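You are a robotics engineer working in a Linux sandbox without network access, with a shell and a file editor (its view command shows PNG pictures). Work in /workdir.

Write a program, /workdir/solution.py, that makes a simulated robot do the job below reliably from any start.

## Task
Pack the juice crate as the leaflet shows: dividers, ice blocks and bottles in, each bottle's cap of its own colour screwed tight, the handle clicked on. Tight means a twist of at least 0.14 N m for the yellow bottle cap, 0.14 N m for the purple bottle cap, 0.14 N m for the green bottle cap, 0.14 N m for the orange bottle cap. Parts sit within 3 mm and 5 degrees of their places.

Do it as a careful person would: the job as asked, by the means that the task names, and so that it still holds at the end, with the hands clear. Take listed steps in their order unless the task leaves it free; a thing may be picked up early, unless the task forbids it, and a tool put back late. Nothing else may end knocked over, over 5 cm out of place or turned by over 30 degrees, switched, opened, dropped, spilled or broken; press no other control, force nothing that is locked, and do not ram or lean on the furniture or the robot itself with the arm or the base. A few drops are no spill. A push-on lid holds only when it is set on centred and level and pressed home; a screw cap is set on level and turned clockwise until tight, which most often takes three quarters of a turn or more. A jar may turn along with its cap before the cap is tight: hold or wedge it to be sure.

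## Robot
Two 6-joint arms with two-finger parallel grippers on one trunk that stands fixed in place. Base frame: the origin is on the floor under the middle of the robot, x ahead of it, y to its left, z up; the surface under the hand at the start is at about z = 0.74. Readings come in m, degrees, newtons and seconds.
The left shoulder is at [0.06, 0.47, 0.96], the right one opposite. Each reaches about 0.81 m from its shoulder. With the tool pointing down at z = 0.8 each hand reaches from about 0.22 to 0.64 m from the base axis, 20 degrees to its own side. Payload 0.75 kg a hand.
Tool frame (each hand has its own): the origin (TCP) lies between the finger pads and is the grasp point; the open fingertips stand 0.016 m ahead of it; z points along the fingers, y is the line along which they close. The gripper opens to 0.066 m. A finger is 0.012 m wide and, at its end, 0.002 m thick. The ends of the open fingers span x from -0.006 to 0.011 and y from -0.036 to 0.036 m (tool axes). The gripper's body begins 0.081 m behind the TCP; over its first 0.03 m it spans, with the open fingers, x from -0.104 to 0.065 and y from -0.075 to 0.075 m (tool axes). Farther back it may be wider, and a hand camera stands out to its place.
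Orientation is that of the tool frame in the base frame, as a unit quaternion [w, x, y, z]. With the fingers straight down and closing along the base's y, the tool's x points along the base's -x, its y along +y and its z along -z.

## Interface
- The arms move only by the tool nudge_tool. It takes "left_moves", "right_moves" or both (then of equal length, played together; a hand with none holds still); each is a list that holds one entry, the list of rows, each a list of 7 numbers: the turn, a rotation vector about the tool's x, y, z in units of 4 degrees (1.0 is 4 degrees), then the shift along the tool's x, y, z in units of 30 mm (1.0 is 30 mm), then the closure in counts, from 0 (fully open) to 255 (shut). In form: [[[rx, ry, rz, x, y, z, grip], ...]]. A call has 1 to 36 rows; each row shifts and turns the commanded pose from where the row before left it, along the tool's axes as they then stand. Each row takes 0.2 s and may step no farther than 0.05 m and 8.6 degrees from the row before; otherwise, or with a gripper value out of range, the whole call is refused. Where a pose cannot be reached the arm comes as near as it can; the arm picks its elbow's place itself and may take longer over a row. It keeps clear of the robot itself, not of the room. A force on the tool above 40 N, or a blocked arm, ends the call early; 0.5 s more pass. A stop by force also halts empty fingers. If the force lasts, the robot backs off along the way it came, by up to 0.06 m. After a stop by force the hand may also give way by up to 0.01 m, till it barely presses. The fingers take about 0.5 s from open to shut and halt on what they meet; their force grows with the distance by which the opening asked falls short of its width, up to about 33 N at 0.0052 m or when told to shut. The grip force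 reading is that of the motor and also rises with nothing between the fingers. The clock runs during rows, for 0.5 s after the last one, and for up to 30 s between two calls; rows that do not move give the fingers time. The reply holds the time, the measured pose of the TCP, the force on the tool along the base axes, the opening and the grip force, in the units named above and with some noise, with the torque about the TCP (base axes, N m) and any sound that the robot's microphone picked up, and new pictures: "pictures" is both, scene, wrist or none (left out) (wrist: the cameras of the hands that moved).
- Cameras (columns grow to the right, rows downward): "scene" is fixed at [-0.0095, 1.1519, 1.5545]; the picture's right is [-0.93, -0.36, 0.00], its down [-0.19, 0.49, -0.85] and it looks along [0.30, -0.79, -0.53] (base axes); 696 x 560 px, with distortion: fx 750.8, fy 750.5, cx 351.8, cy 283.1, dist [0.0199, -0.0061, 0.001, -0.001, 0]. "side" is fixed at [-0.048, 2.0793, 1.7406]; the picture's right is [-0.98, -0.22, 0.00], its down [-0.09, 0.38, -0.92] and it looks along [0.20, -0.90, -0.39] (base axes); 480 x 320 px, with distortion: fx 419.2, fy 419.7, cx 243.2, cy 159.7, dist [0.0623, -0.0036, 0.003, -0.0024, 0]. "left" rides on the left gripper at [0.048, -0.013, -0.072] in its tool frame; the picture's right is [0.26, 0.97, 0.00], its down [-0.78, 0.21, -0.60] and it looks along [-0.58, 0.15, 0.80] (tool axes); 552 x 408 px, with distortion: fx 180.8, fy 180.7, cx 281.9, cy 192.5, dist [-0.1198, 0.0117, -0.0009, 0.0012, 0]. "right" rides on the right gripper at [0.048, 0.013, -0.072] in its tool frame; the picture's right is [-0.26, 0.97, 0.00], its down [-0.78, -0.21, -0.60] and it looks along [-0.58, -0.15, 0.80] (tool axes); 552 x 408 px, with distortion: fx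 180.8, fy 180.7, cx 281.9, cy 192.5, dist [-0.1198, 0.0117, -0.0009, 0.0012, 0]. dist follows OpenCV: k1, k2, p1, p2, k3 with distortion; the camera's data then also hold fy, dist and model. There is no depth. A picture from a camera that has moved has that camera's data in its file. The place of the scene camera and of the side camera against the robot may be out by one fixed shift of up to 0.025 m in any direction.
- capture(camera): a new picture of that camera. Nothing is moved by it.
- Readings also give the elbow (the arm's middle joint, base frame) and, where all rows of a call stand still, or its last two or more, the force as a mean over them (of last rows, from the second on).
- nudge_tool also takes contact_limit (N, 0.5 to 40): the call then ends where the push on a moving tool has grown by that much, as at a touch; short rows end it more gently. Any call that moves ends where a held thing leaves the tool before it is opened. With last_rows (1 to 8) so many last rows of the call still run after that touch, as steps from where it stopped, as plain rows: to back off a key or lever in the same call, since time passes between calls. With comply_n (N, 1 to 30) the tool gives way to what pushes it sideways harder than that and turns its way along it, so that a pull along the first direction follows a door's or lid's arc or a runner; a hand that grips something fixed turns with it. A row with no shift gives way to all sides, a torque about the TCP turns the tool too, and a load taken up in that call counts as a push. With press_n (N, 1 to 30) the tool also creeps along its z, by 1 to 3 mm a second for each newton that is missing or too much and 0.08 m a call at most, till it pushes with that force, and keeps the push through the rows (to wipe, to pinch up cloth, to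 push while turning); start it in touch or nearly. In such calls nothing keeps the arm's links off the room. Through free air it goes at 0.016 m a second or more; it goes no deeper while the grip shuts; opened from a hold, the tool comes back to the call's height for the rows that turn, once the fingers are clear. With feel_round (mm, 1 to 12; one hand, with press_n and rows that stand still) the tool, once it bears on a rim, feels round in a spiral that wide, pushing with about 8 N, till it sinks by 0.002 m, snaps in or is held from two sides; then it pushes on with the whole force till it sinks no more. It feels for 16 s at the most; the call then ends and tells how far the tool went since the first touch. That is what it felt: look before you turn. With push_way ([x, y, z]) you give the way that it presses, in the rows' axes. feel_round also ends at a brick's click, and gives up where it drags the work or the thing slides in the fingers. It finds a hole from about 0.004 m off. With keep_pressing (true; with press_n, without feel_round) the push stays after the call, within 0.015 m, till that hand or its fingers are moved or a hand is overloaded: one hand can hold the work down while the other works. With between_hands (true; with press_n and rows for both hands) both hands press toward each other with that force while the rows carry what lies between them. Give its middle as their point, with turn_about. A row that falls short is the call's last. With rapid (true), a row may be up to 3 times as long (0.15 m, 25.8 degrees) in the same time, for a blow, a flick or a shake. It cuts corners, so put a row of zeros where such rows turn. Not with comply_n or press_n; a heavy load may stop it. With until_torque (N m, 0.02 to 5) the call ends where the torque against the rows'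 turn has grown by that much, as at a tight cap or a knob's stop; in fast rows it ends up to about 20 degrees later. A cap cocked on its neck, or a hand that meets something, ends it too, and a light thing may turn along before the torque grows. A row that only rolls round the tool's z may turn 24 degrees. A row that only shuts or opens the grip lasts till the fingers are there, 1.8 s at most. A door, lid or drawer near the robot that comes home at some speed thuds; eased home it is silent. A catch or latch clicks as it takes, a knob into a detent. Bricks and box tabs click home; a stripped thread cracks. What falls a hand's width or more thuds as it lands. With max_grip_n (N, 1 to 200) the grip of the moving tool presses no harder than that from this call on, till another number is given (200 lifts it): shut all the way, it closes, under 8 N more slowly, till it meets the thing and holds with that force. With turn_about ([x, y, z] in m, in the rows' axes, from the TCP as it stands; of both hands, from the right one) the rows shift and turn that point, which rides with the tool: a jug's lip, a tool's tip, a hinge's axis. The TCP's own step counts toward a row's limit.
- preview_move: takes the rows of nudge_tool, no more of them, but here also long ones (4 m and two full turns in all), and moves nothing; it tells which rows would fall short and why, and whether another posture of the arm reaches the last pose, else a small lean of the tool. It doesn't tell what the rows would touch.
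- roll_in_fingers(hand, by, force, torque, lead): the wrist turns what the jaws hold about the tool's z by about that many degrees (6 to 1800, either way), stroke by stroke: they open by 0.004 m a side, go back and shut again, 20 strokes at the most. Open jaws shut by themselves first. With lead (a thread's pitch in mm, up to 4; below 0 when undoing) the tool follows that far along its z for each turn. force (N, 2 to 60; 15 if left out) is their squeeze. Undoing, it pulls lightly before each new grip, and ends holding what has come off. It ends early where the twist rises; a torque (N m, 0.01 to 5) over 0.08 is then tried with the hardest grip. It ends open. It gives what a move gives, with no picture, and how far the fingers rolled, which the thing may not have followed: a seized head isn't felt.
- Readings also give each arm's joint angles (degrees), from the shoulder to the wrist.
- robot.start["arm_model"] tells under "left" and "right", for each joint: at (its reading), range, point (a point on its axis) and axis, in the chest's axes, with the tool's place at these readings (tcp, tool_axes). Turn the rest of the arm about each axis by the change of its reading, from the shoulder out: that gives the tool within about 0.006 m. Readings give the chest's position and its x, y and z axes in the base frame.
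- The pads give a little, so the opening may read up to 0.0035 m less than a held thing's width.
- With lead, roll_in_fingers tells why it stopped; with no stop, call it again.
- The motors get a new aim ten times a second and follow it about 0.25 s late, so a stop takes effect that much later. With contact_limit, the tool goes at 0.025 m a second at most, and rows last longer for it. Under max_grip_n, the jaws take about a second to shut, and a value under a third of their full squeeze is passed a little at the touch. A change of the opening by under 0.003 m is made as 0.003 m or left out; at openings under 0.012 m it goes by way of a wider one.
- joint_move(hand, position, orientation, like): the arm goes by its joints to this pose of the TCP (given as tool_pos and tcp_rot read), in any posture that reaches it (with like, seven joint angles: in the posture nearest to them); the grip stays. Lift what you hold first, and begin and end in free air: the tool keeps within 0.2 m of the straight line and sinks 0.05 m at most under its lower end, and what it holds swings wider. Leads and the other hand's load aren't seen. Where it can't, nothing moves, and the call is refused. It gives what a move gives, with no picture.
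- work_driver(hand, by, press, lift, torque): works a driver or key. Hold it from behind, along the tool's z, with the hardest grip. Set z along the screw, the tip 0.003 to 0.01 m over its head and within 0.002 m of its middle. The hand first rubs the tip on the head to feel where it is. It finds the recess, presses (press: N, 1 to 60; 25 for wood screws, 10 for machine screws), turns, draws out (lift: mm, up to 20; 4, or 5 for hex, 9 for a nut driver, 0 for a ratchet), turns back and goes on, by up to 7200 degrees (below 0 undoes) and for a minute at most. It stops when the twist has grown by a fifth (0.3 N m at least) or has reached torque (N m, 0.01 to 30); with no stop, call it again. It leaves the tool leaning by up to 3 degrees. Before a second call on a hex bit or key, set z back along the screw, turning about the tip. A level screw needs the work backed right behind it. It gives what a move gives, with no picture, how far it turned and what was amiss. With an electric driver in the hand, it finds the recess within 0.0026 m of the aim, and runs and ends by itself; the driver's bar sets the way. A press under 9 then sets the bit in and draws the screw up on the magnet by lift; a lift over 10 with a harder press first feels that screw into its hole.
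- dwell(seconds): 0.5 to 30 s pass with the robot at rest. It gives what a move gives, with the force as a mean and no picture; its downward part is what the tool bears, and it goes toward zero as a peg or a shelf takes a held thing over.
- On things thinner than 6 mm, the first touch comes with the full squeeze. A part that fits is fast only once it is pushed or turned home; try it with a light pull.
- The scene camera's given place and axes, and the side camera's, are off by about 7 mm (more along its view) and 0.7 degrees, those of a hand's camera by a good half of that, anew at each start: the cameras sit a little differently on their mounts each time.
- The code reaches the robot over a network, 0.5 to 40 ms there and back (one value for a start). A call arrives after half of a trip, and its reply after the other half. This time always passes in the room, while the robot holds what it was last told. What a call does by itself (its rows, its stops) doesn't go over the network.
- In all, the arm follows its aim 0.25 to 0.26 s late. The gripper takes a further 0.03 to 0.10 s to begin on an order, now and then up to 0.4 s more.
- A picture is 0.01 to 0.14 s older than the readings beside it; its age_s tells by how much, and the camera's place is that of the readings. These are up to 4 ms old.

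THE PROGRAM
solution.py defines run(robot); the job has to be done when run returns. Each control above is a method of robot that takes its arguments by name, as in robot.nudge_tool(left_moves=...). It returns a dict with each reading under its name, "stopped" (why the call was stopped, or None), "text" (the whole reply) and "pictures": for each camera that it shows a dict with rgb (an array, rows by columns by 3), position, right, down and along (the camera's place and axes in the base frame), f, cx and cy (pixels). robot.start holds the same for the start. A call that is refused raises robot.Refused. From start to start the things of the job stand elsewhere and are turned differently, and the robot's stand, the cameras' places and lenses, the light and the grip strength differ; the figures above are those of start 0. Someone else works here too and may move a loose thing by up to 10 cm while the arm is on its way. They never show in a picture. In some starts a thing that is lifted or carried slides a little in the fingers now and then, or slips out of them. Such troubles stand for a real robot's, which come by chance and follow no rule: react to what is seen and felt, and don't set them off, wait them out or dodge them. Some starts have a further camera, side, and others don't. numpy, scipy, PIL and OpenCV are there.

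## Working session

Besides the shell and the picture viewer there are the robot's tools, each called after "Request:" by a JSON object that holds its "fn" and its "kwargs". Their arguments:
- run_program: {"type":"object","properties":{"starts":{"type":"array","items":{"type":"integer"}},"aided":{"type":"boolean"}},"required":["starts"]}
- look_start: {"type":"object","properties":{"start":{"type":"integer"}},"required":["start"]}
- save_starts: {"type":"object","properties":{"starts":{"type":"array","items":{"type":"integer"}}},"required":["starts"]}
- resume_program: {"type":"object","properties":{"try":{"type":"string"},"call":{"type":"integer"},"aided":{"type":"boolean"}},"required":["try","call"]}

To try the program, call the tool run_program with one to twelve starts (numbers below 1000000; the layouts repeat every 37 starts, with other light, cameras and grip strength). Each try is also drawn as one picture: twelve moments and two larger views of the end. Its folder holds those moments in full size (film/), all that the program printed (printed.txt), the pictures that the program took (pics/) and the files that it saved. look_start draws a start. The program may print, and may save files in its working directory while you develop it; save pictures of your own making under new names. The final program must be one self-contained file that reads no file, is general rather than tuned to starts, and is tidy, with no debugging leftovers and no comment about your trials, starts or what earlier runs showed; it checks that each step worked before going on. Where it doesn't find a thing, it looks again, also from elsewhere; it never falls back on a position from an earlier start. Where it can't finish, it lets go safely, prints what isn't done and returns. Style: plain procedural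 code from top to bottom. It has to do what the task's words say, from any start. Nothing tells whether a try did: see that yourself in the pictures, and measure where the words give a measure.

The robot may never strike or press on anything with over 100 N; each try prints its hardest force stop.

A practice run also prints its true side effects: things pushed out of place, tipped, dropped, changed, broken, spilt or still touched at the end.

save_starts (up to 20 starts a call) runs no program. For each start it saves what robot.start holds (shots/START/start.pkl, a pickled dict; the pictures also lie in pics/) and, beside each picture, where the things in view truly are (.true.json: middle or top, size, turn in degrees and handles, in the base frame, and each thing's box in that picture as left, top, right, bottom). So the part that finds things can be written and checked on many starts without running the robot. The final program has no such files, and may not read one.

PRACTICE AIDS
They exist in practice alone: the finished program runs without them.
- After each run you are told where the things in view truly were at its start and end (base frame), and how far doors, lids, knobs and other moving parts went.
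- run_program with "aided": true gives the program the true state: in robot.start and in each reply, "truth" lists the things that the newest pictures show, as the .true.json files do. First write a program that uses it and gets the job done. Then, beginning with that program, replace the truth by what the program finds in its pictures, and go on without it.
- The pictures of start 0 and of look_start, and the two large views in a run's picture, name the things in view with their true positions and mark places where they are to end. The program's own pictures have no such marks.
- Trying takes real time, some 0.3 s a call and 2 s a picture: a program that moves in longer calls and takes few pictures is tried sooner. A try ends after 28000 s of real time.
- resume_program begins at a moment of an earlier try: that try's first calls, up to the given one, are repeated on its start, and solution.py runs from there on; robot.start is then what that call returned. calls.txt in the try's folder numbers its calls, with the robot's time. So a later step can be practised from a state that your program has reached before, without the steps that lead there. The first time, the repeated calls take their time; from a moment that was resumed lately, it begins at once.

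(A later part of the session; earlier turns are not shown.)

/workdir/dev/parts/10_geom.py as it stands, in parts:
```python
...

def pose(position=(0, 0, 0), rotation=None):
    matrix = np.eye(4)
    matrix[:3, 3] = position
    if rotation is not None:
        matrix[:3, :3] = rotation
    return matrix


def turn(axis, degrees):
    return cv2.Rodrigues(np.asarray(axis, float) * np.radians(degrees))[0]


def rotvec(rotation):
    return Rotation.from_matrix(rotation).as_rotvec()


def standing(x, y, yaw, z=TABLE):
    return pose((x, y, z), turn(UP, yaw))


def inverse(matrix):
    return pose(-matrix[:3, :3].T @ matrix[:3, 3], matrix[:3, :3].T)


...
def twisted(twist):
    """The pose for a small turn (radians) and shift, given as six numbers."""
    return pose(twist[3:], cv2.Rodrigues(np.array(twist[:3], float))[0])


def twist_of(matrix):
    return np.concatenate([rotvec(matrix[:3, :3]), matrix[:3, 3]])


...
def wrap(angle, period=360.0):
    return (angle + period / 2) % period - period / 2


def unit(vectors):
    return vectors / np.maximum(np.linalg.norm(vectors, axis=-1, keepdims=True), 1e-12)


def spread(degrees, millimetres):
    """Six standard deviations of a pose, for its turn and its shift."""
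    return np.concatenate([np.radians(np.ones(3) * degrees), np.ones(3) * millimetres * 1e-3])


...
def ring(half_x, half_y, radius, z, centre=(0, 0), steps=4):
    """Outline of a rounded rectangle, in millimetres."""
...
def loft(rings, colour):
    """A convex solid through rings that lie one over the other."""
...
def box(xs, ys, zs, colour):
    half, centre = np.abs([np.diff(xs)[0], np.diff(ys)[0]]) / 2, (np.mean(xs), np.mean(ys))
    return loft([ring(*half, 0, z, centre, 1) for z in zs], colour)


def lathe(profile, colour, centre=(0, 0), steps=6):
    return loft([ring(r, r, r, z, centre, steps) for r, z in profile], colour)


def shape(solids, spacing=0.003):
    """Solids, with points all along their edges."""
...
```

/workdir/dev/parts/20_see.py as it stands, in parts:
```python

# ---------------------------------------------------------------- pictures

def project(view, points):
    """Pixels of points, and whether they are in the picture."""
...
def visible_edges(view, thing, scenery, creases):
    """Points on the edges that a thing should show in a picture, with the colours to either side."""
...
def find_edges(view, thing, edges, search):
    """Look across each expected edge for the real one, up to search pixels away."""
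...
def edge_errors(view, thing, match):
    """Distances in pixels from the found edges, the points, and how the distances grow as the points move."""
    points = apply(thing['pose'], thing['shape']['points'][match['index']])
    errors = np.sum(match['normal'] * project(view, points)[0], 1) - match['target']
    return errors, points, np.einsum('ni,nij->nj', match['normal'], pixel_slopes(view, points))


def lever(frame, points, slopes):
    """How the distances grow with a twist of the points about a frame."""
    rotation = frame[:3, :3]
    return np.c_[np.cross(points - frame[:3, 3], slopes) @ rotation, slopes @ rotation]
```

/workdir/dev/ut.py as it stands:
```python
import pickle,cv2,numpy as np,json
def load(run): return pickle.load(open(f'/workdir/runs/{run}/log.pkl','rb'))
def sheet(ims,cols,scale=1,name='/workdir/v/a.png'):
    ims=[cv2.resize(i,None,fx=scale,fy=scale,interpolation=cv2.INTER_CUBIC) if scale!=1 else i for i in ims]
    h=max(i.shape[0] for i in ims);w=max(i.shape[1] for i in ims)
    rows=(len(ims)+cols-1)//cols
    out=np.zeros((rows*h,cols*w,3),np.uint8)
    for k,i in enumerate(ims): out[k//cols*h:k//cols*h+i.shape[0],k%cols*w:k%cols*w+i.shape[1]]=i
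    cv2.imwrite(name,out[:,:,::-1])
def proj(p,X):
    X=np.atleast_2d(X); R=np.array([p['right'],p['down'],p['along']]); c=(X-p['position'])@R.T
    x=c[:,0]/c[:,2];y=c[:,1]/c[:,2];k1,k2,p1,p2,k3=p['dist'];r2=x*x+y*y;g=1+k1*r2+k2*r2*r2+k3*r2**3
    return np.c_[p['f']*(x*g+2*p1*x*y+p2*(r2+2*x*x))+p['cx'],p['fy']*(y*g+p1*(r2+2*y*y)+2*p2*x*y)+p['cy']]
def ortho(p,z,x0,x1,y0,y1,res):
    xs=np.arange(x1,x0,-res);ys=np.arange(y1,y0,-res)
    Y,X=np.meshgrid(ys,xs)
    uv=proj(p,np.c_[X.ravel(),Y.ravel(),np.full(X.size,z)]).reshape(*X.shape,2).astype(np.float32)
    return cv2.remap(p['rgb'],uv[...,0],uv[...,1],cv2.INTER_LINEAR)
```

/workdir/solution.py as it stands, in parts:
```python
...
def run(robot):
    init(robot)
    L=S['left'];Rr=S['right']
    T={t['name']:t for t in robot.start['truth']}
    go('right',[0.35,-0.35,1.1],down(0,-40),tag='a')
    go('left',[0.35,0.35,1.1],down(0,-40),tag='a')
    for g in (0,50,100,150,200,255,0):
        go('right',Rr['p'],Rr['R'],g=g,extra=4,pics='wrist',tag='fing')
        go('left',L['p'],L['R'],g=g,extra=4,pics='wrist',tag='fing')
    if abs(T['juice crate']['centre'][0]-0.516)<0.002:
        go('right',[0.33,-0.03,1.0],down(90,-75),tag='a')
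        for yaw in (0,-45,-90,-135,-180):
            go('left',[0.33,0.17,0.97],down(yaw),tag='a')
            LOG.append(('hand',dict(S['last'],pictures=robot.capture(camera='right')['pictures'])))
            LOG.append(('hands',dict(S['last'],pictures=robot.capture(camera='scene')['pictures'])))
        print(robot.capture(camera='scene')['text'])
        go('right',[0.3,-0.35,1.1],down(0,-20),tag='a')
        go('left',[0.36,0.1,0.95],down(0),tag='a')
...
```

View /workdir/v/a.png

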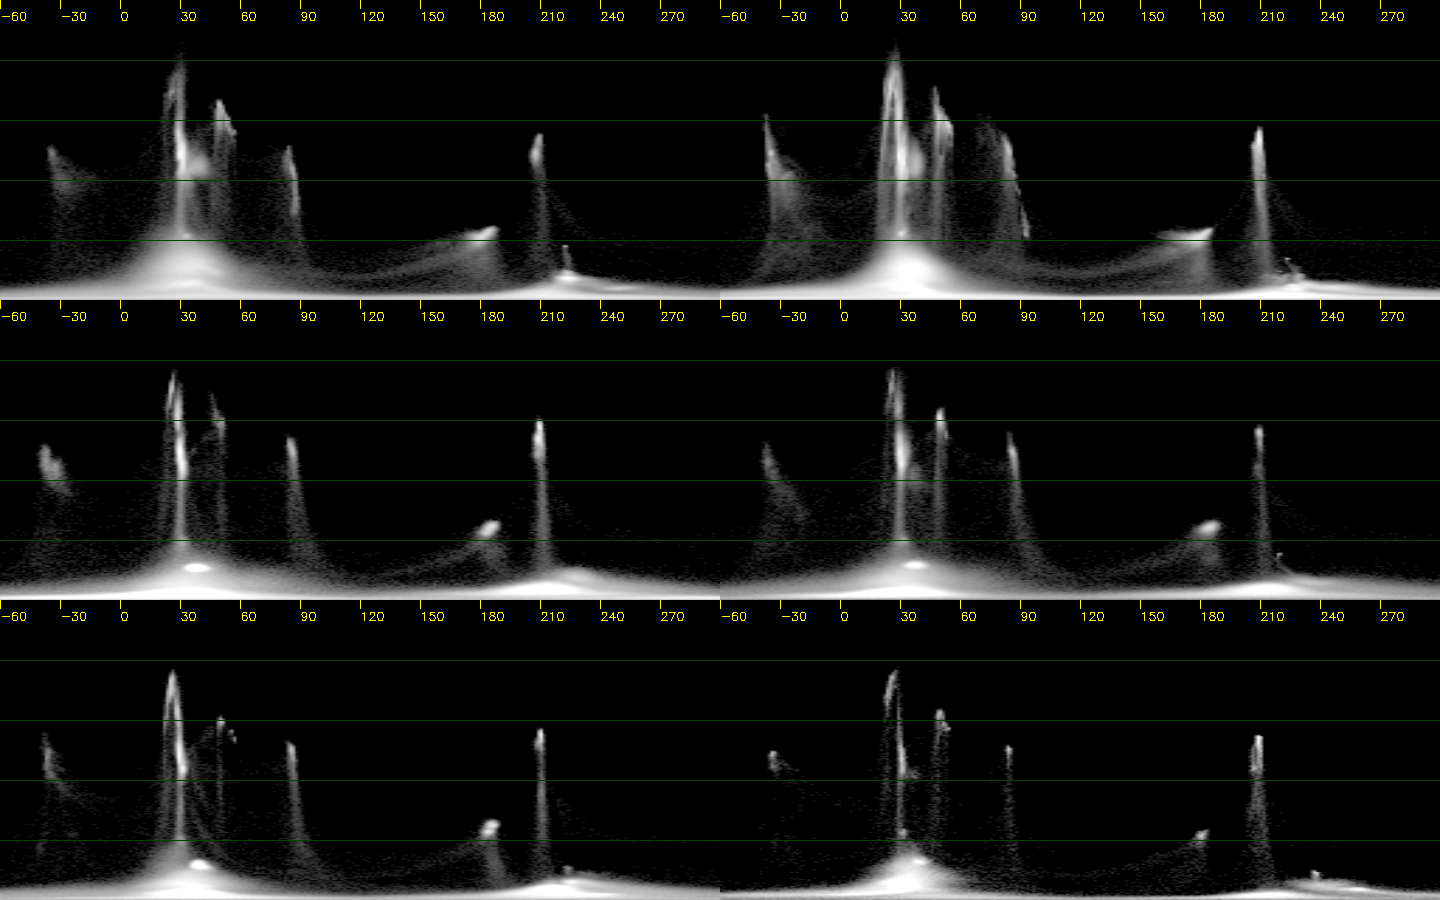

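```bash
cd /workdir/dev; cat > parts/25_fit.py <<'EOF'

def ramp(values, low, high):
    return np.clip((values - low) / (high - low), 0, 1)


def colour_map(view, colour):
    """How much each pixel looks like a colour, from 0 to 1."""
    if colour not in view['maps']:
        hue, saturation, value = view['hsv']
        if colour == 'white':
            result = ramp(saturation, 0.3, 0.15) * ramp(value, 15, 30)
        else:
            middle, half_width, pale = COLOURS[colour]
            result = (ramp(np.abs(wrap(hue - middle)), half_width * 1.6, half_width)
                      * ramp(saturation, pale * 0.55, pale * 1.1) * ramp(value, 10, 20))
        view['maps'][colour] = result.astype(np.float32)
    return view['maps'][colour]


def table_tint(picture):
    """The colour cast of a camera, from the grey that fills most of its picture."""
    pixels = cv2.blur(picture['rgb'].astype(np.float32), (5, 5))[:200:3, ::3].reshape(-1, 3)
    pixels = pixels[(pixels.mean(1) > 75) & (pixels.mean(1) < 185)]
    shares = pixels / pixels.mean(1, keepdims=True)
    tint = np.median(shares, 0)
    for width in (0.08, 0.05, 0.03):
        tint = np.median(shares[np.linalg.norm(shares - tint, axis=1) < width], 0)
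    return tint


def develop(picture, tint):
    """A picture made ready for measuring."""
    view = {key: picture[key] for key in ('f', 'fy', 'cx', 'cy', 'dist')}
    view['rgb'] = picture['rgb'].astype(np.float32) / tint.astype(np.float32)
    view['hsv'] = cv2.split(cv2.cvtColor(cv2.GaussianBlur(view['rgb'], (0, 0), 0.6), cv2.COLOR_RGB2HSV))
    view['maps'] = {}
    return view


def set_tool(view, tool):
    view['tool'], view['camera'] = tool, tool @ view['mount']


def fit(views, things, scenery, searches=(8, 5, 3, 2)):
    """Shift the views' hands and the things, each within its spread, till the edges match.

    A thing with a holder rides in the hand of that view. Each thing gets its support: the share of
    the edges it should show that were found where the fit puts them, and their number."""
    items = views + things
    columns = {id(item): slice(6 * i, 6 * i + 6) for i, item in enumerate(items)}
    spreads = np.concatenate([item['spread'] for item in items])
    loose = spreads > 0
    moved = np.zeros(len(spreads))
    for search in searches:
        matches = []
        for view in views:
            for thing in things:
                edges = visible_edges(view, thing, scenery, search <= 3)
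                if edges:
                    matches.append((view, thing, find_edges(view, thing, edges, search)))
        for scale in (search * 1.2, search * 0.7, search * 0.5):
            system = np.diag(1 / np.where(loose, spreads, 1) ** 2)
            pull = -system @ moved
            for view, thing, match in matches:
                errors, points, slopes = edge_errors(view, thing, match)
                rows = np.zeros((len(errors), len(spreads)))
                holder = thing.get('holder')
                rows[:, columns[id(thing)]] = lever(holder['tool'] if holder else thing['pose'], points, slopes)
                rows[:, columns[id(view)]] = -lever(view['tool'], points, slopes)
                if holder:
                    rows[:, columns[id(holder)]] += rows[:, columns[id(thing)]]
                weights = match['weight'] * match['size'] / (1 + (errors / scale * 2) ** 2) ** 2 / EDGE_NOISE ** 2
                weights = weights * np.where(match['plain'], 0.4, 1)
                system += rows.T @ (rows * weights[:, None])
                pull -= rows.T @ (errors * weights)
            step = np.zeros(len(spreads))
            step[loose] = np.linalg.solve(system[np.ix_(loose, loose)], pull[loose])
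            moved += step
            for thing in things:
                if thing.get('holder'):
                    thing['grip'] = twisted(step[columns[id(thing)]]) @ thing['grip']
                else:
                    thing['pose'] = thing['pose'] @ twisted(step[columns[id(thing)]])
            for view in views:
                set_tool(view, view['tool'] @ twisted(step[columns[id(view)]]))
            for thing in things:
                if thing.get('holder'):
                    thing['pose'] = thing['holder']['tool'] @ thing['grip']
    for thing in things:
        expected = found = 0.0
        for view, _, match in (entry for entry in matches if entry[1] is thing):
            size = match['size'] * ~match['plain']
            expected += size.sum()
            found += size[(match['weight'] > 0) & (np.abs(edge_errors(view, thing, match)[0]) < 1.2)].sum()
        thing['support'], thing['seen'] = found / max(expected, 1e-6), found
    covariance = np.zeros_like(system)
    covariance[np.ix_(loose, loose)] = np.linalg.inv(system[np.ix_(loose, loose)])
    for item in items:
        item['covariance'] = covariance[columns[id(item)], columns[id(item)]]
    return matches

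EOF
cat > shapes_dev.py <<'EOF'
EDGE_BIAS=0.0; EDGE_NOISE=0.7
COLOURS = dict(wood=(31, 9, 0.36), orange=(24, 8, 0.36), yellow=(51, 10, 0.36), green=(85, 18, 0.28),
               teal=(172, 24, 0.16), blue=(209, 14, 0.3), purple=(-33, 24, 0.28))
DIM=dict(crate=dict(L=93,W=64.5,H=68,wall=6,liner=4,floor=8,gap=3,pitch=28.5,ptop=66,pw=12,pout=115,stud=104,sr=4,stop=80),
 short=dict(L=58,T=2.5,H=58,slot=3,depth=29), long=dict(L=86.5,T=2.5,H=58,slot=3,depth=29,pitch=28.5),
 rack=dict(L=50,W=62,H=22,gap=3.5,pitch=42,floor=6),
 ice=dict(W=23.5,R=6,H=96,bev=4,bevh=5,foot=1.5,footh=2,cr=9,top=104),
 bottle=dict(W=24,R=8,foot=2,footh=3,sh=88,w1=22.5,z1=94,w2=18.5,z2=100,nr=16.5,top=121),
 cap=dict(R=20,H=17),
 handle=dict(L=116,W=10,top=128,under=112,leg=104,lr=10,fr=12,fh=14))
def build(kind,d,colour=None):
    g=type('g',(),d)
    if kind=='crate':
        l,w=g.L-g.wall,g.W-g.wall; li,wi=l-g.liner,w-g.liner
        s=[box((-l,l),(-w,w),(0,g.floor),'wood')]
        for k in (-1,1):
            s+=[box((-g.L,g.L),(k*w,k*g.W),(0,g.H),'wood'),box((k*l,k*g.L),(-w,w),(0,g.H),'wood'),
                box((k*g.L,k*g.pout),(-g.pw,g.pw),(0,g.ptop),'wood'),lathe([(g.sr,g.ptop),(g.sr,g.stop)],'steel',(k*g.stud,0),2),
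                box((g.gap-g.pitch,g.pitch-g.gap),(k*wi,k*w),(g.floor,g.H),'wood')]
            for j in (-1,1):
                s+=[box((j*(g.pitch+g.gap),j*l),(k*wi,k*w),(g.floor,g.H),'wood'),box((k*li,k*l),(j*g.gap,j*wi),(g.floor,g.H),'wood')]
    if kind=='short':
        t=(-g.T,g.T);s=[box((-g.L,-g.slot),t,(0,g.H),'teal'),box((g.slot,g.L),t,(0,g.H),'teal'),box((-g.slot,g.slot),t,(0,g.H-g.depth),'teal')]
    if kind=='long':
        t=(-g.T,g.T);s=[box((g.slot-g.pitch,g.pitch-g.slot),t,(0,g.H),'teal')]
        for k in(-1,1): s+=[box((k*(g.pitch+g.slot),k*g.L),t,(0,g.H),'teal'),box((k*(g.pitch-g.slot),k*(g.pitch+g.slot)),t,(g.depth,g.H),'teal')]
    if kind=='rack':
        s=[box((-g.L,g.L),(-g.W,g.W),(0,g.floor),'wood')]
        for k in(-1,1): s+=[box((-g.L,g.L),(k*g.gap,k*(g.pitch-g.gap)),(g.floor,g.H),'wood'),box((-g.L,g.L),(k*(g.pitch+g.gap),k*g.W),(g.floor,g.H),'wood')]
    if kind=='ice':
        s=[loft([ring(g.W-i,g.W-i,max(g.R-i,1),z) for i,z in((g.foot,0),(0,g.footh),(0,g.H-g.bevh),(g.bev,g.H))],'blue'),lathe([(g.cr,g.H),(g.cr,g.top)],'white',steps=4)]
    if kind=='bottle':
        s=[loft([ring(w,w,r,z) for w,r,z in((g.W-g.foot,g.R,0),(g.W,g.R,g.footh),(g.W,g.R,g.sh),(g.w1,d.get('r1',10),g.z1),(g.w2,d.get('r2',16),g.z2))],colour),lathe([(g.nr,g.z2),(g.nr,g.top)],'white')]
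    if kind=='cap': s=[lathe([(g.R,0),(g.R,g.H)],colour,steps=8)]
    if kind=='handle':
        s=[box((-g.L,g.L),(-g.W,g.W),(g.under,g.top),'wood')]
        for k in(-1,1): s+=[lathe([(g.lr,g.fh),(g.lr,g.under)],'wood',(k*g.leg,0)),lathe([(g.fr,0),(g.fr,g.fh)],'steel',(k*g.leg,0))]
    return shape(s)
EOF
cat > lab.py <<'EOF'
from ut import *
import time
for f in ('parts/10_geom.py','shapes_dev.py','parts/20_see.py','parts/25_fit.py'): exec(open('/workdir/dev/'+f).read())
np.set_printoptions(precision=2,suppress=True,linewidth=200)
COL={'lemon':'yellow','beetroot':'purple','apple':'green','carrot':'orange'}
def kind_of(name):
    w=name.split()
    if 'leaflet' in name: return None,None
    if name.endswith('bottle'): return 'bottle',COL[w[0]]
    if name.endswith('cap'): return 'cap',w[0]
    return {'juice crate':'crate','short divider':'short','long divider':'long','ice block':'ice','carrying handle':'handle','divider rack':'rack'}[name],None
def things_of(truth):
    out=[]
    for t in truth:
        k,c=kind_of(t['name'])
        if k: out.append(dict(kind=k,colour=c,shape=build(k,DIM[k],c),pose=standing(*t['centre'][:2],t['yaw'],t['foot_top_z'][0]),spread=np.zeros(6)))
    return out
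def mount0(h):
    s=1 if h=='left' else -1
    r=unit(np.array([0.2565*s,0.9665,0])); a=np.array([-0.5768,0.1531*s,0.8024]); a=unit(a-r*(a@r))
    return pose((0.0484,-0.013*s,-0.0729),np.c_[r,np.cross(a,r),a])
def cam_of(p):
    U,_,V=np.linalg.svd(np.c_[p['right'],p['down'],p['along']]); return pose(p['position'],U@V)
def view_of(r,h,tint=None,mount=None):
    p=r['pictures'][h]; v=develop(p,table_tint(p) if tint is None else tint)
    v['mount']=mount0(h) if mount is None else mount; v['read']=cam_of(p)@inverse(mount0(h)); set_tool(v,v['read']); v['hand']=h; v['r']=r
    dark=((v['hsv'][2]<85)&(v['hsv'][1]<0.2)).astype(np.uint8); dark[:135]=0
    n,lab=cv2.connectedComponents(cv2.morphologyEx(dark,cv2.MORPH_OPEN,np.ones((5,5))))
    v['free']=~cv2.dilate(np.isin(lab,[l for l in np.unique(lab[-5]) if l]).astype(np.uint8),np.ones((9,9))).astype(bool)
    v['spread']=spread(4,8); return v
def draw(v,matches,scale=2,crop=None):
    im=cv2.resize(np.clip(v['rgb'],0,255).astype(np.uint8),None,fx=scale,fy=scale,interpolation=cv2.INTER_CUBIC)
    for vv,t,m in matches:
        if vv is not v: continue
        e,pts,_=edge_errors(v,t,m); px=project(v,pts)[0]
        for p,ee,w,pl in zip(px,e,m['weight'],m['plain']):
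            c=(255,0,0) if w==0 else ((0,255,255) if pl else (0,255,0)) if abs(ee)<0.7 else (255,0,255)
            cv2.circle(im,tuple(int(x) for x in np.round(((p+0.5)*scale-0.5)*4)),4,c,-1,cv2.LINE_AA,2)
    if crop: im=im[crop[1]*scale:crop[3]*scale,crop[0]*scale:crop[2]*scale]
    return im
EOF
python3 - <<'EOF'
from lab import *
L=load('003_start15')
ims=[];V=[]
for t,r in L[1:]:
    if not r.get('pictures') or t in('fing',): continue
    h=r['hand'];v=view_of(r,h); th=things_of(r['truth'])
    t0=time.time(); m=fit([v],th,th,(20,12,8,5,3,2))
    e=v['tool']@inverse(v['read'])
    print(t,h,'pos',(v['tool'][:3,3]-v['read'][:3,3])*1e3,'rot',np.degrees(rotvec(e[:3,:3])),'tool',np.degrees(rotvec(v['read'][:3,:3].T@v['tool'][:3,:3])),'sup %.2f'%(sum(x['seen'] for x in th)/sum(x['seen']/max(x['support'],.01) for x in th)),'%.1fs'%(time.time()-t0))
    ims.append(draw(v,m,2,(30,0,520,260)))
sheet([ims[i] for i in (0,9,18,22)],2)
EOF
```

```text
rack left pos [0.99 3.83 5.85] rot [-2.26  0.35 -1.72] tool [2.25 0.35 1.73] sup 0.86 0.2s
rack left pos [3.62 1.77 5.29] rot [-2.81  0.25 -1.83] tool [ 2.16 -1.8   1.86] sup 0.74 0.3s
rack left pos [-2.34  4.06  5.24] rot [-2.11  0.23 -1.78] tool [1.31 1.62 1.83] sup 0.85 0.2s
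rack left pos [-6.    2.79  5.38] rot [-2.21  0.61 -1.83] tool [-0.6   2.2   1.83] sup 0.83 0.2s
rack left pos [-0.37  7.7   5.66] rot [-0.74  1.5  -0.32] tool [ 0.79  1.5  -0.07] sup 0.80 0.2s
rack left pos [3.64 8.71 6.74] rot [-1.09 -0.58 -0.35] tool [ 0.74 -1.04 -0.01] sup 0.79 0.2s
rack left pos [7.52 5.46 8.95] rot [-1.87 -1.15 -0.18] tool [-0.28 -2.16  0.38] sup 0.84 0.3s
handle left pos [8.96 4.08 6.83] rot [-2.74  0.95 -1.59] tool [2.73 0.95 1.6 ] sup 0.86 0.2s
handle left pos [ 4.78 -2.76  6.72] rot [-2.4  -0.16 -1.11] tool [ 1.06 -2.14  1.13] sup 0.78 0.4s
handle left pos [ 4.9  -4.83  8.11] rot [-2.41  0.27 -1.11] tool [ 0.29 -2.4   1.12] sup 0.81 0.4s
handle left pos [ 6.75  0.18 11.38] rot [-2.03 -1.7  -0.25] tool [-1.44 -2.03  0.93] sup 0.76 0.5s
handle left pos [ 7.71 -4.1   8.14] rot [-3.05 -1.18 -0.87] tool [-1.9  -2.08  1.88] sup 0.79 0.4s
handle left pos [-2.36  2.14  3.31] rot [-2.36 -0.71 -1.13] tool [2.39 0.57 1.15] sup 0.71 0.2s
ice left pos [-0.33  3.    5.49] rot [-2.    0.67 -0.64] tool [2.   0.68 0.64] sup 0.76 0.3s
ice left pos [ 3.01 -1.6   3.89] rot [-2.27  0.61 -0.58] tool [ 1.66 -1.66  0.58] sup 0.60 0.4s
ice left pos [ 2.44 -3.44  4.98] rot [-2.33  0.93 -0.64] tool [ 0.94 -2.32  0.64] sup 0.72 0.5s
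ice left pos [-1.   -5.74  5.35] rot [-2.19  1.26 -0.74] tool [-0.85 -2.38  0.73] sup 0.77 0.3s
crate right pos [ 0.93 -5.1   5.59] rot [-2.6  -0.66 -1.85] tool [ 2.6  -0.65  1.86] sup 0.63 0.3s
crate right pos [0.15 1.23 5.63] rot [-2.75 -0.33 -1.38] tool [ 2.75 -0.34  1.37] sup 0.36 0.3s
crate right pos [ 2.9  -5.11  4.78] rot [-2.42 -0.19 -1.58] tool [1.79 1.58 1.63] sup 0.53 0.4s
crate right pos [ 2.24 -4.94  4.7 ] rot [-2.36 -0.03 -1.48] tool [1.67 1.65 1.49] sup 0.59 0.4s
crate right pos [ 2.81 -4.78  4.52] rot [-2.32 -0.03 -1.73] tool [-0.01  2.28  1.78] sup 0.62 0.3s
crate right pos [ 2.46 -5.37  4.61] rot [-2.06 -0.02 -1.65] tool [0.   2.07 1.65] sup 0.74 0.3s
crate right pos [ 2.67 -5.31  4.33] rot [-2.23  0.04 -1.89] tool [-1.61  1.5   1.92] sup 0.67 0.3s
crate right pos [ 2.98 -4.91  4.89] rot [-2.36  0.26 -1.72] tool [-1.86  1.49  1.71] sup 0.48 0.4s
crate right pos [ 3.33 -4.15  4.32] rot [-2.99 -0.18 -1.62] tool [ 2.   -2.2   1.66] sup 0.58 0.3s
crate right pos [ 1.91 -4.32  4.57] rot [-2.48 -0.39 -1.42] tool [ 1.48 -2.04  1.4 ] sup 0.52 0.2s
crate right pos [ 0.4  -3.47  2.84] rot [-1.41 -0.18 -1.26] tool [1.71 0.55 0.61] sup 0.49 0.3s
crate right pos [-1.59 -5.12 -0.5 ] rot [-1.2   1.06 -0.22] tool [-0.2   1.56  0.33] sup 0.83 0.3s
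crate right pos [-2.86 -5.32 -0.1 ] rot [-1.65  1.45 -0.4 ] tool [-1.15  1.65  0.98] sup 0.70 0.3s
bottle right pos [-0.59 -3.01  4.68] rot [-3.13  0.18 -1.14] tool [3.12 0.19 1.17] sup 0.70 0.2s
bottle right pos [ 0.5  -5.14  3.4 ] rot [-2.25  0.4  -0.9 ] tool [1.15 1.97 0.9 ] sup 0.49 0.4s
bottle right pos [ 1.85 -5.78  2.83] rot [-1.97  0.67 -0.92] tool [-1.    1.82  0.93] sup 0.75 0.4s
bottle right pos [ 0.26 -1.49  2.8 ] rot [-3.37  0.42 -1.13] tool [ 2.51 -2.29  1.15] sup 0.52 0.2s
bottle right pos [ 3.59 -1.93  5.44] rot [-1.26 -0.17 -1.44] tool [ 1.81 -0.18  0.62] sup 0.52 0.3s
bottle right pos [-1.5  -1.89  3.08] rot [-2.97  0.2  -1.53] tool [2.96 0.18 1.54] sup 0.67 0.1s
bottle right pos [ 0.54 -0.62  2.04] rot [-1.56  0.34 -1.17] tool [1.93 0.34 0.27] sup 0.66 0.1s
cap right pos [-0.92 -0.34  4.48] rot [-2.77  0.93 -0.37] tool [2.77 0.94 0.36] sup 0.40 0.2s
cap right pos [-0.12 -2.8   3.15] rot [-1.38  1.26  0.24] tool [ 1.38  1.27 -0.23] sup 0.29 0.1s
leaf right pos [ -5.01 -12.53   9.64] rot [-2.38  4.8  -2.35] tool [1.59 5.34 1.8 ] sup 0.66 0.1s
leaf right pos [-3.65 -1.7  -0.34] rot [-1.56  1.93 -1.1 ] tool [1.01 2.45 0.61] sup 0.57 0.1s
```

View /workdir/v/a.png

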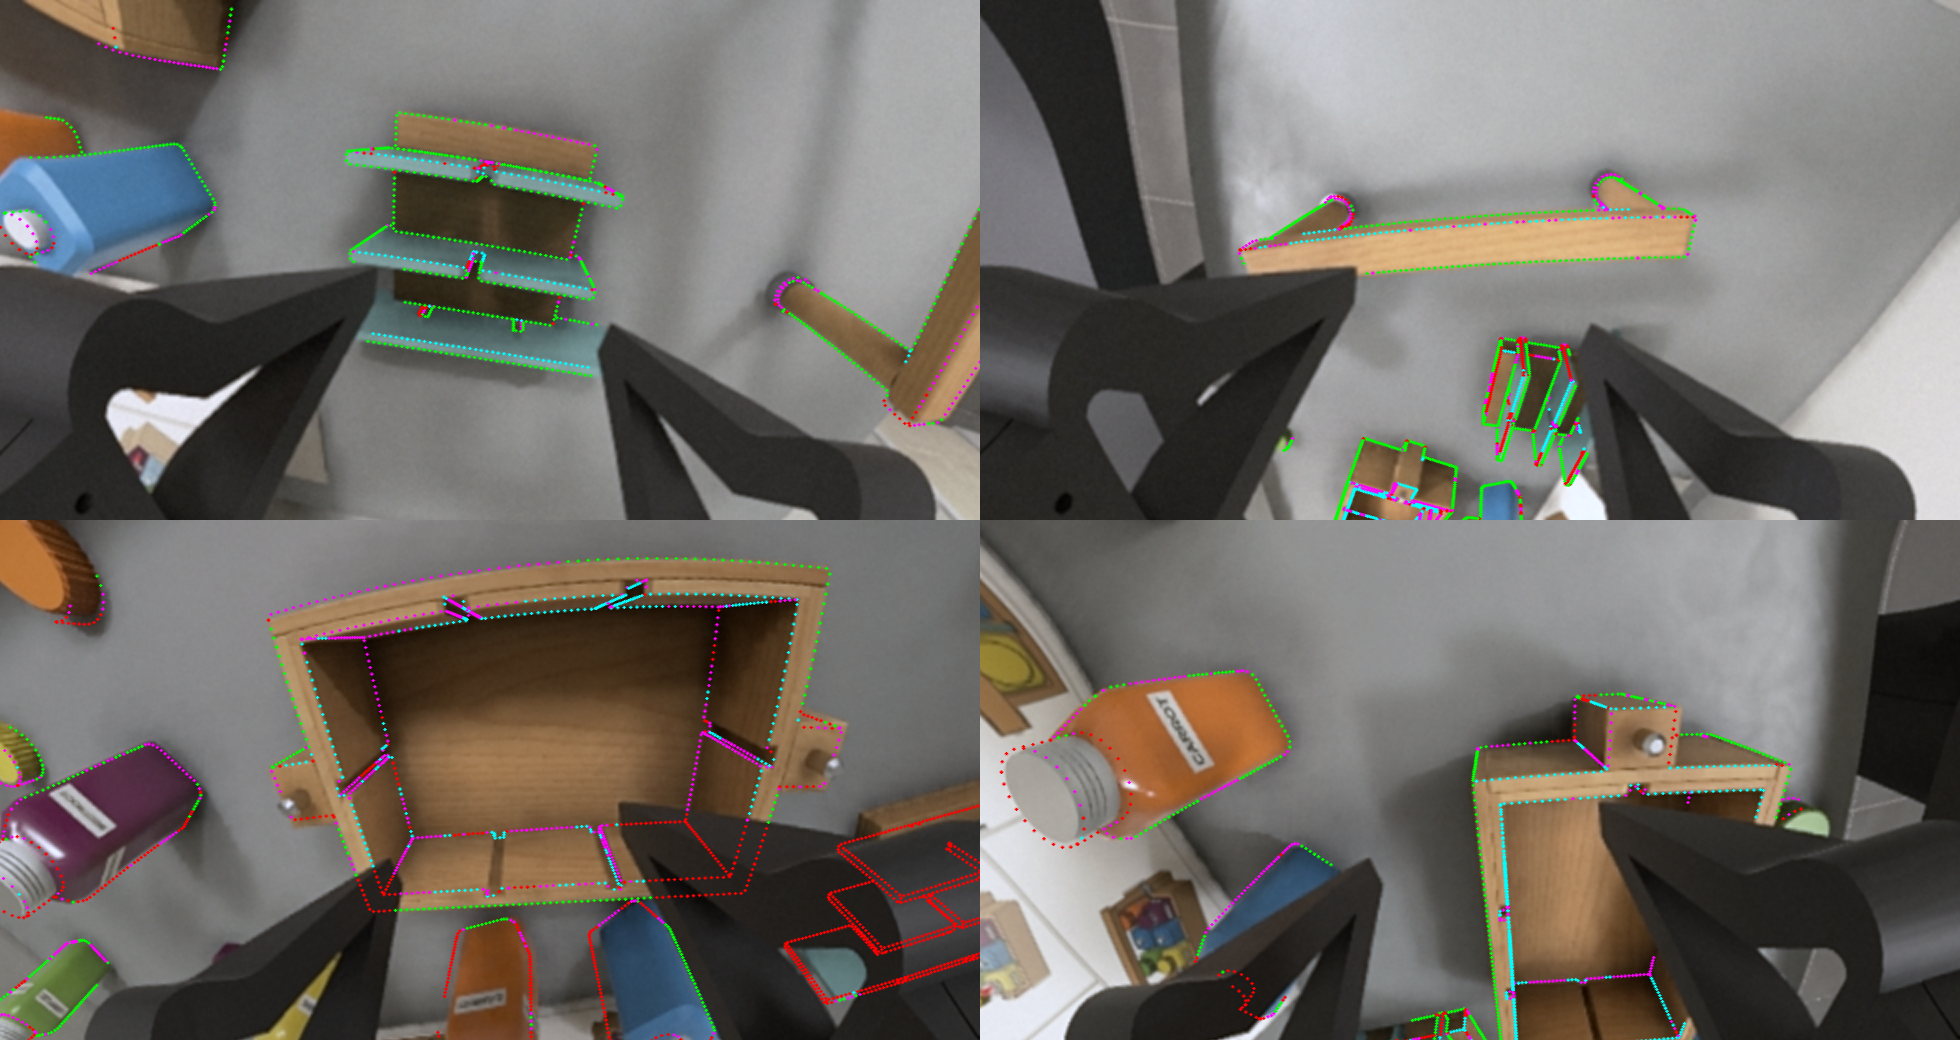

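```bash
cd /workdir/dev; python3 - <<'EOF'
from lab import *
# visual hull of a finger, seen from both cameras at all openings (start 0 and others), in finger coordinates
def undist(v,px):
    K=np.array([[v['f'],0,v['cx']],[0,v['fy'],v['cy']],[0,0,1]])
    p=cv2.undistortPointsIter(np.array(px,float).reshape(-1,1,2),K,np.array(v['dist']),None,None,(3,100,1e-9)).reshape(-1,2)
    return np.c_[p,np.ones(len(p))]
L=load('004_start0'); F=[r for t,r in L if t=='fing' and r['hand']=='left']
v=view_of(F[0],'left'); M=mount0('left')
def bp(px,y):
    d=undist(v,(np.array(px)+0.5)/1.8-0.5)@M[:3,:3].T; t=(y-M[1,3])/d[:,1]; return (M[:3,3]+d*t[:,None])*1e3
print('near',bp([(391,261),(390,292),(250,575),(236,583),(205,652),(365,310),(243,558),(147,435),(240,403),(110,420),(110,455),(150,335),(240,330),(130,521),(178,563),(213,588)],-0.033))
print('far',bp([(611,312),(598,338),(641,600),(666,617),(685,680),(623,365),(665,600),(803,520),(725,482),(840,495),(826,545),(815,452),(735,430),(793,588),(737,612),(694,630)],0.033))
def tri(pa,ya,pb,yb):
    a=unit(undist(v,(np.array([pa])+0.5)/1.8-0.5)@M[:3,:3].T)[0];b=unit(undist(v,(np.array([pb])+0.5)/1.8-0.5)@M[:3,:3].T)[0]
    oa=M[:3,3]-[0,ya,0];ob=M[:3,3]-[0,yb,0]
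    t=np.linalg.lstsq(np.c_[a,-b],ob-oa,rcond=None)[0]; return (oa+a*t[0])*1e3,(ob+b*t[1])*1e3
for nm,pa,pb in [('tip+x',(611,312),(1546-994,297)),('tip-x',(598,338),(1536-994,322)),('hole',(793,588),(1683-994,598)),('outer neck',(888,542),(1813-994,547)),('base outer',(985,646),(1869-994,645)),('E3 end',(800,432),(1725-994,424)),('bulge',(903,500),(1831-994,500))]:
    print(nm,*tri(pa,0.033,pb,0.0135))
EOF
```

```text
near [[ 12.73 -33.     1.62]
 [  3.49 -33.     2.63]
 [ -1.21 -33.   -62.86]
 [  1.74 -33.   -64.73]
 [  2.05 -33.   -72.24]
 [  9.13 -33.   -16.06]
 [  2.86 -33.   -62.06]
 [ 27.   -33.   -62.2 ]
 [ 20.59 -33.   -52.98]
 [ 30.26 -33.   -63.67]
 [ 28.34 -33.   -64.94]
 [ 33.04 -33.   -58.6 ]
 [ 27.61 -33.   -50.21]
 [ 23.03 -33.   -66.83]
 [ 14.83 -33.   -66.87]
 [  6.62 -33.   -66.69]]
far [[  5.6   33.    17.56]
 [ -4.9   33.    17.32]
 [-19.14  33.   -56.07]
 [-12.48  33.   -60.85]
 [-11.56  33.   -71.37]
 [  0.89  33.    -3.82]
 [-11.47  33.   -58.1 ]
 [ 20.8   33.   -58.09]
 [ 12.35  33.   -47.02]
 [ 26.77  33.   -58.18]
 [ 21.82  33.   -62.01]
 [ 27.36  33.   -52.22]
 [ 18.97  33.   -41.5 ]
 [ 14.86  33.   -64.54]
 [  4.33  33.   -64.37]
 [ -6.    33.   -64.48]]
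tip+x [ 7.47 -2.   13.62] [ 7.53 -2.   13.65]
tip-x [-2.32 -2.23 12.95] [-1.5  -2.18 13.41]
hole [ 10.07   6.57 -63.35] [ 10.08   6.57 -63.32]
outer neck [ 16.8   26.15 -60.4 ] [ 16.89  26.15 -60.19]
base outer [ 16.73  26.17 -72.32] [ 16.73  26.17 -72.32]
E3 end [ 16.02  24.81 -35.92] [ 15.52  24.84 -36.4 ]
bulge [ 23.04  25.85 -56.41] [ 23.02  25.85 -56.44]
```

```bash
cd /workdir/dev; python3 - <<'EOF'
s=open('shapes_dev.py').read()
s=s.replace(" cap=dict("," finger=dict(tx0=-2.5,tx1=7.5,ty0=0,ty1=2,mx0=-14,mx1=16,my0=4.5,my1=25,bx0=-20,by0=6,fx0=-18,fx1=16.8,fy0=6.5,fy1=26,cx=15.5,cz=-53,cr=9,cy1=26),\n cap=dict(")
s=s.replace("    return shape(s)","""    if kind=='finger':
        k=colour
        def rect(x0,x1,y0,y1,z): return ring(abs(x1-x0)/2,abs(y1-y0)/2,0,z,((x0+x1)/2,k*(y0+y1)/2),1)
        s=[loft([rect(g.mx0,g.mx1,g.my0,g.my1,-36),rect(g.tx0,g.tx1,g.ty0,g.ty1,16)],'dark'),
           loft([rect(g.bx0,g.mx1,g.by0,g.my1,-57),rect(g.mx0,g.mx1,g.my0,g.my1,-36)],'dark'),
           loft([rect(g.fx0,g.fx1,g.fy0,g.fy1,z) for z in(-72,-57)],'dark')]
        c=lathe([(g.cr,y) for y in sorted((-k*g.fy0,-k*g.cy1))],'dark',(g.cx,g.cz),5)
        R=turn((1,0,0),90)
        for key in('normals','edges','corners','centre'): c[key]=c[key]@R.T
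        return shape(s+[c],0.0012)
    return shape(s)""")
open('shapes_dev.py','w').write(s)
s=open('parts/25_fit.py').read()
s=s.replace("""        else:
            middle, half_width""","""        elif colour == 'dark':
            result = ramp(value, 105, 70) * ramp(saturation, 0.35, 0.2)
        else:
            middle, half_width""")
open('parts/25_fit.py','w').write(s)
EOF
cat >> lab.py <<'EOF'
def dims_step(groups,kind,names,sig=3.0,scale=1.0,plainw=0.4):
    """groups: list of (views,things,matches). returns step, sd"""
    n=len(names);S=np.eye(n)/sig**2;b=np.zeros(n);cache={};cost=0;cnt=0
    def pert(c):
        if c not in cache:
            p0=build(kind,DIM[kind],c)['points']; cache[c]=[(build(kind,dict(DIM[kind],**{k:DIM[kind][k]+1e-4}),c)['points']-p0)/1e-4 for k in names]
        return cache[c]
    for views,things,matches in groups:
        items=views+things;col={id(it):slice(6*i,6*i+6) for i,it in enumerate(items)}
        sp=np.concatenate([it['spread'] for it in items]);lo=sp>0;m=len(sp)
        A=np.zeros((m+n,m+n));A[:m,:m]=np.diag(1/np.where(lo,sp,1)**2);g=np.zeros(m+n)
        for v,t,mt in matches:
            e,pts,sl=edge_errors(v,t,mt);rows=np.zeros((len(e),m+n))
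            rows[:,col[id(t)]]=lever(t['pose'],pts,sl);rows[:,col[id(v)]]=-lever(v['tool'],pts,sl)
            if t['kind']==kind:
                for j,d in enumerate(pert(t['colour'])): rows[:,m+j]=np.sum(sl*(d[mt['index']]@t['pose'][:3,:3].T),1)
                cost+=np.sum(mt['weight']*np.minimum(e**2,1.5**2));cnt+=mt['weight'].sum()
            w=mt['weight']*mt['size']/(1+(e/scale)**2)**2/0.5*np.where(mt['plain'],plainw,1)
            A+=rows.T@(rows*w[:,None]);g-=rows.T@(e*w)
        i=np.flatnonzero(lo);j=m+np.arange(n);Ai=np.linalg.inv(A[np.ix_(i,i)]);B=A[np.ix_(j,i)]
        S+=A[np.ix_(j,j)]-B@Ai@B.T;b+=g[j]-B@Ai@g[i]
    C=np.linalg.inv(S);st=C@b
    for k,d in zip(names,st): DIM[kind][k]+=float(d)
    for views,things,_ in groups:
        for t in things:
            if t['kind']==kind: t['shape']=build(kind,DIM[kind],t['colour'])
    return st,np.sqrt(np.diag(C)),np.sqrt(cost/max(cnt,1))
def show(kind): print(kind,{k:round(v,2) for k,v in DIM[kind].items()})
def finger_group(r,h):
    v=view_of(r,h);v['free'][:]=True;set_tool(v,pose((0,0,1)));v['spread']=spread(1.5,3)
    w=r[h+'_width'];th=[dict(kind='finger',colour=k,shape=build('finger',DIM['finger'],k),pose=pose((0,k*w/2,1)),spread=np.zeros(6)) for k in(-1,1)]
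    return [v],th
EOF
python3 - <<'EOF'
from lab import *
G=[]
for i in range(6):
    L=load('004_start%d'%i)
    for h in('left','right'):
        F=[r for t,r in L if t=='fing' and r['hand']==h]
        for r in F[:4]: G.append(finger_group(r,h))
names=[k for k in DIM['finger'] if k!='ty0']
for it,s in enumerate([(14,10),(10,8),(8,6),(6,4),(5,4),(4,),(4,),(4,)]):
    groups=[(v,t,fit(v,t,t,s)) for v,t in G]
    st,sd,c=dims_step(groups,'finger',names,2,s[-1]/2.5)
    # regauge: nothing
    print(it,c,np.abs(st).max())
show('finger');print(sd)
T=np.array([twist_of(inverse(pose((0,0,1)))@v[0]['camera']@inverse(v[0]['mount'])) for v,t in G])
C=np.array([np.r_[np.degrees(T[i,:3]),(v[0]['camera'][:3,3]-[0,0,1]-v[0]['mount'][:3,3])*1e3] for i,(v,t) in enumerate(G)]).reshape(12,4,6)
print(np.c_[C.mean(1),C.std(1)]);print('mean',C.mean((0,1)))
sheet([draw(groups[i][0][0],groups[i][2],2,(30,110,520,400)) for i in (0,3,12,14)],2)
pickle.dump(DIM,open('dim.pkl','wb'))
EOF
```

```text
0 1.1180208382360313 3.3158421807664666
1 0.8385101203241521 3.354840894008273
2 0.594280660612746 0.872381349927665
3 0.520833710046146 0.27003058853016576
4 0.5071183167181724 0.1709207835383517
5 0.506027069823836 0.10140814507454723
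6 0.5053625998025688 0.08946938677284572
7 0.5037553670012817 0.07021399672148966
finger {'tx0': -1.56, 'tx1': 7.64, 'ty0': 0, 'ty1': 2.08, 'mx0': -19.55, 'mx1': 18.5, 'my0': 4.98, 'my1': 24.71, 'bx0': -27.06, 'by0': 7.34, 'fx0': -18.29, 'fx1': 19.19, 'fy0': 7.67, 'fy1': 27.09, 'cx': 17.36, 'cz': -50.26, 'cr': 9.95, 'cy1': 26.75}
[0.37 0.37 0.1  0.37 0.37 0.02 0.07 0.38 0.03 0.37 0.37 0.02 0.05 0.37 0.02 0.02 0.04]
[[-0.45 -0.52 -0.22  1.78  1.49  1.19  0.04  0.01  0.05  0.04  0.09  0.04]
 [-0.39 -0.51 -0.21  2.    3.7  -2.07  0.08  0.05  0.12  0.05  0.19  0.12]
 [ 0.14 -0.41 -0.4   3.04  0.33 -2.37  0.05  0.01  0.04  0.03  0.1   0.03]
 [ 0.55 -0.69 -0.15 -2.38 -0.35 -1.45  0.04  0.04  0.05  0.02  0.09  0.08]
 [ 0.01 -0.32  0.05 -2.46  0.23  1.91  0.03  0.05  0.05  0.02  0.06  0.08]
 [-0.58 -1.1   0.54  0.83 -1.12 -1.26  0.03  0.57  0.56  0.42  0.69  2.77]
 [-0.29 -0.47 -0.04  3.77  0.65  2.69  0.02  0.01  0.04  0.06  0.05  0.03]
 [-0.02 -1.29  0.52  1.53 -0.27 -0.97  0.07  0.59  0.61  0.37  0.74  2.8 ]
 [-0.12 -0.35  0.01  1.93  5.62  1.12  0.01  0.02  0.02  0.04  0.04  0.02]
 [ 0.1  -0.55 -0.23 -0.16  3.46 -6.79  0.1   0.02  0.11  0.06  0.22  0.07]
 [-0.08 -0.43  0.58  0.78  3.2   0.69  0.05  0.02  0.09  0.05  0.14  0.07]
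 [-0.44 -0.51  0.07  4.66  2.79 -1.15  0.18  0.05  0.21  0.1   0.39  0.2 ]]
mean [-0.13 -0.6   0.04  1.28  1.64 -0.71]
```

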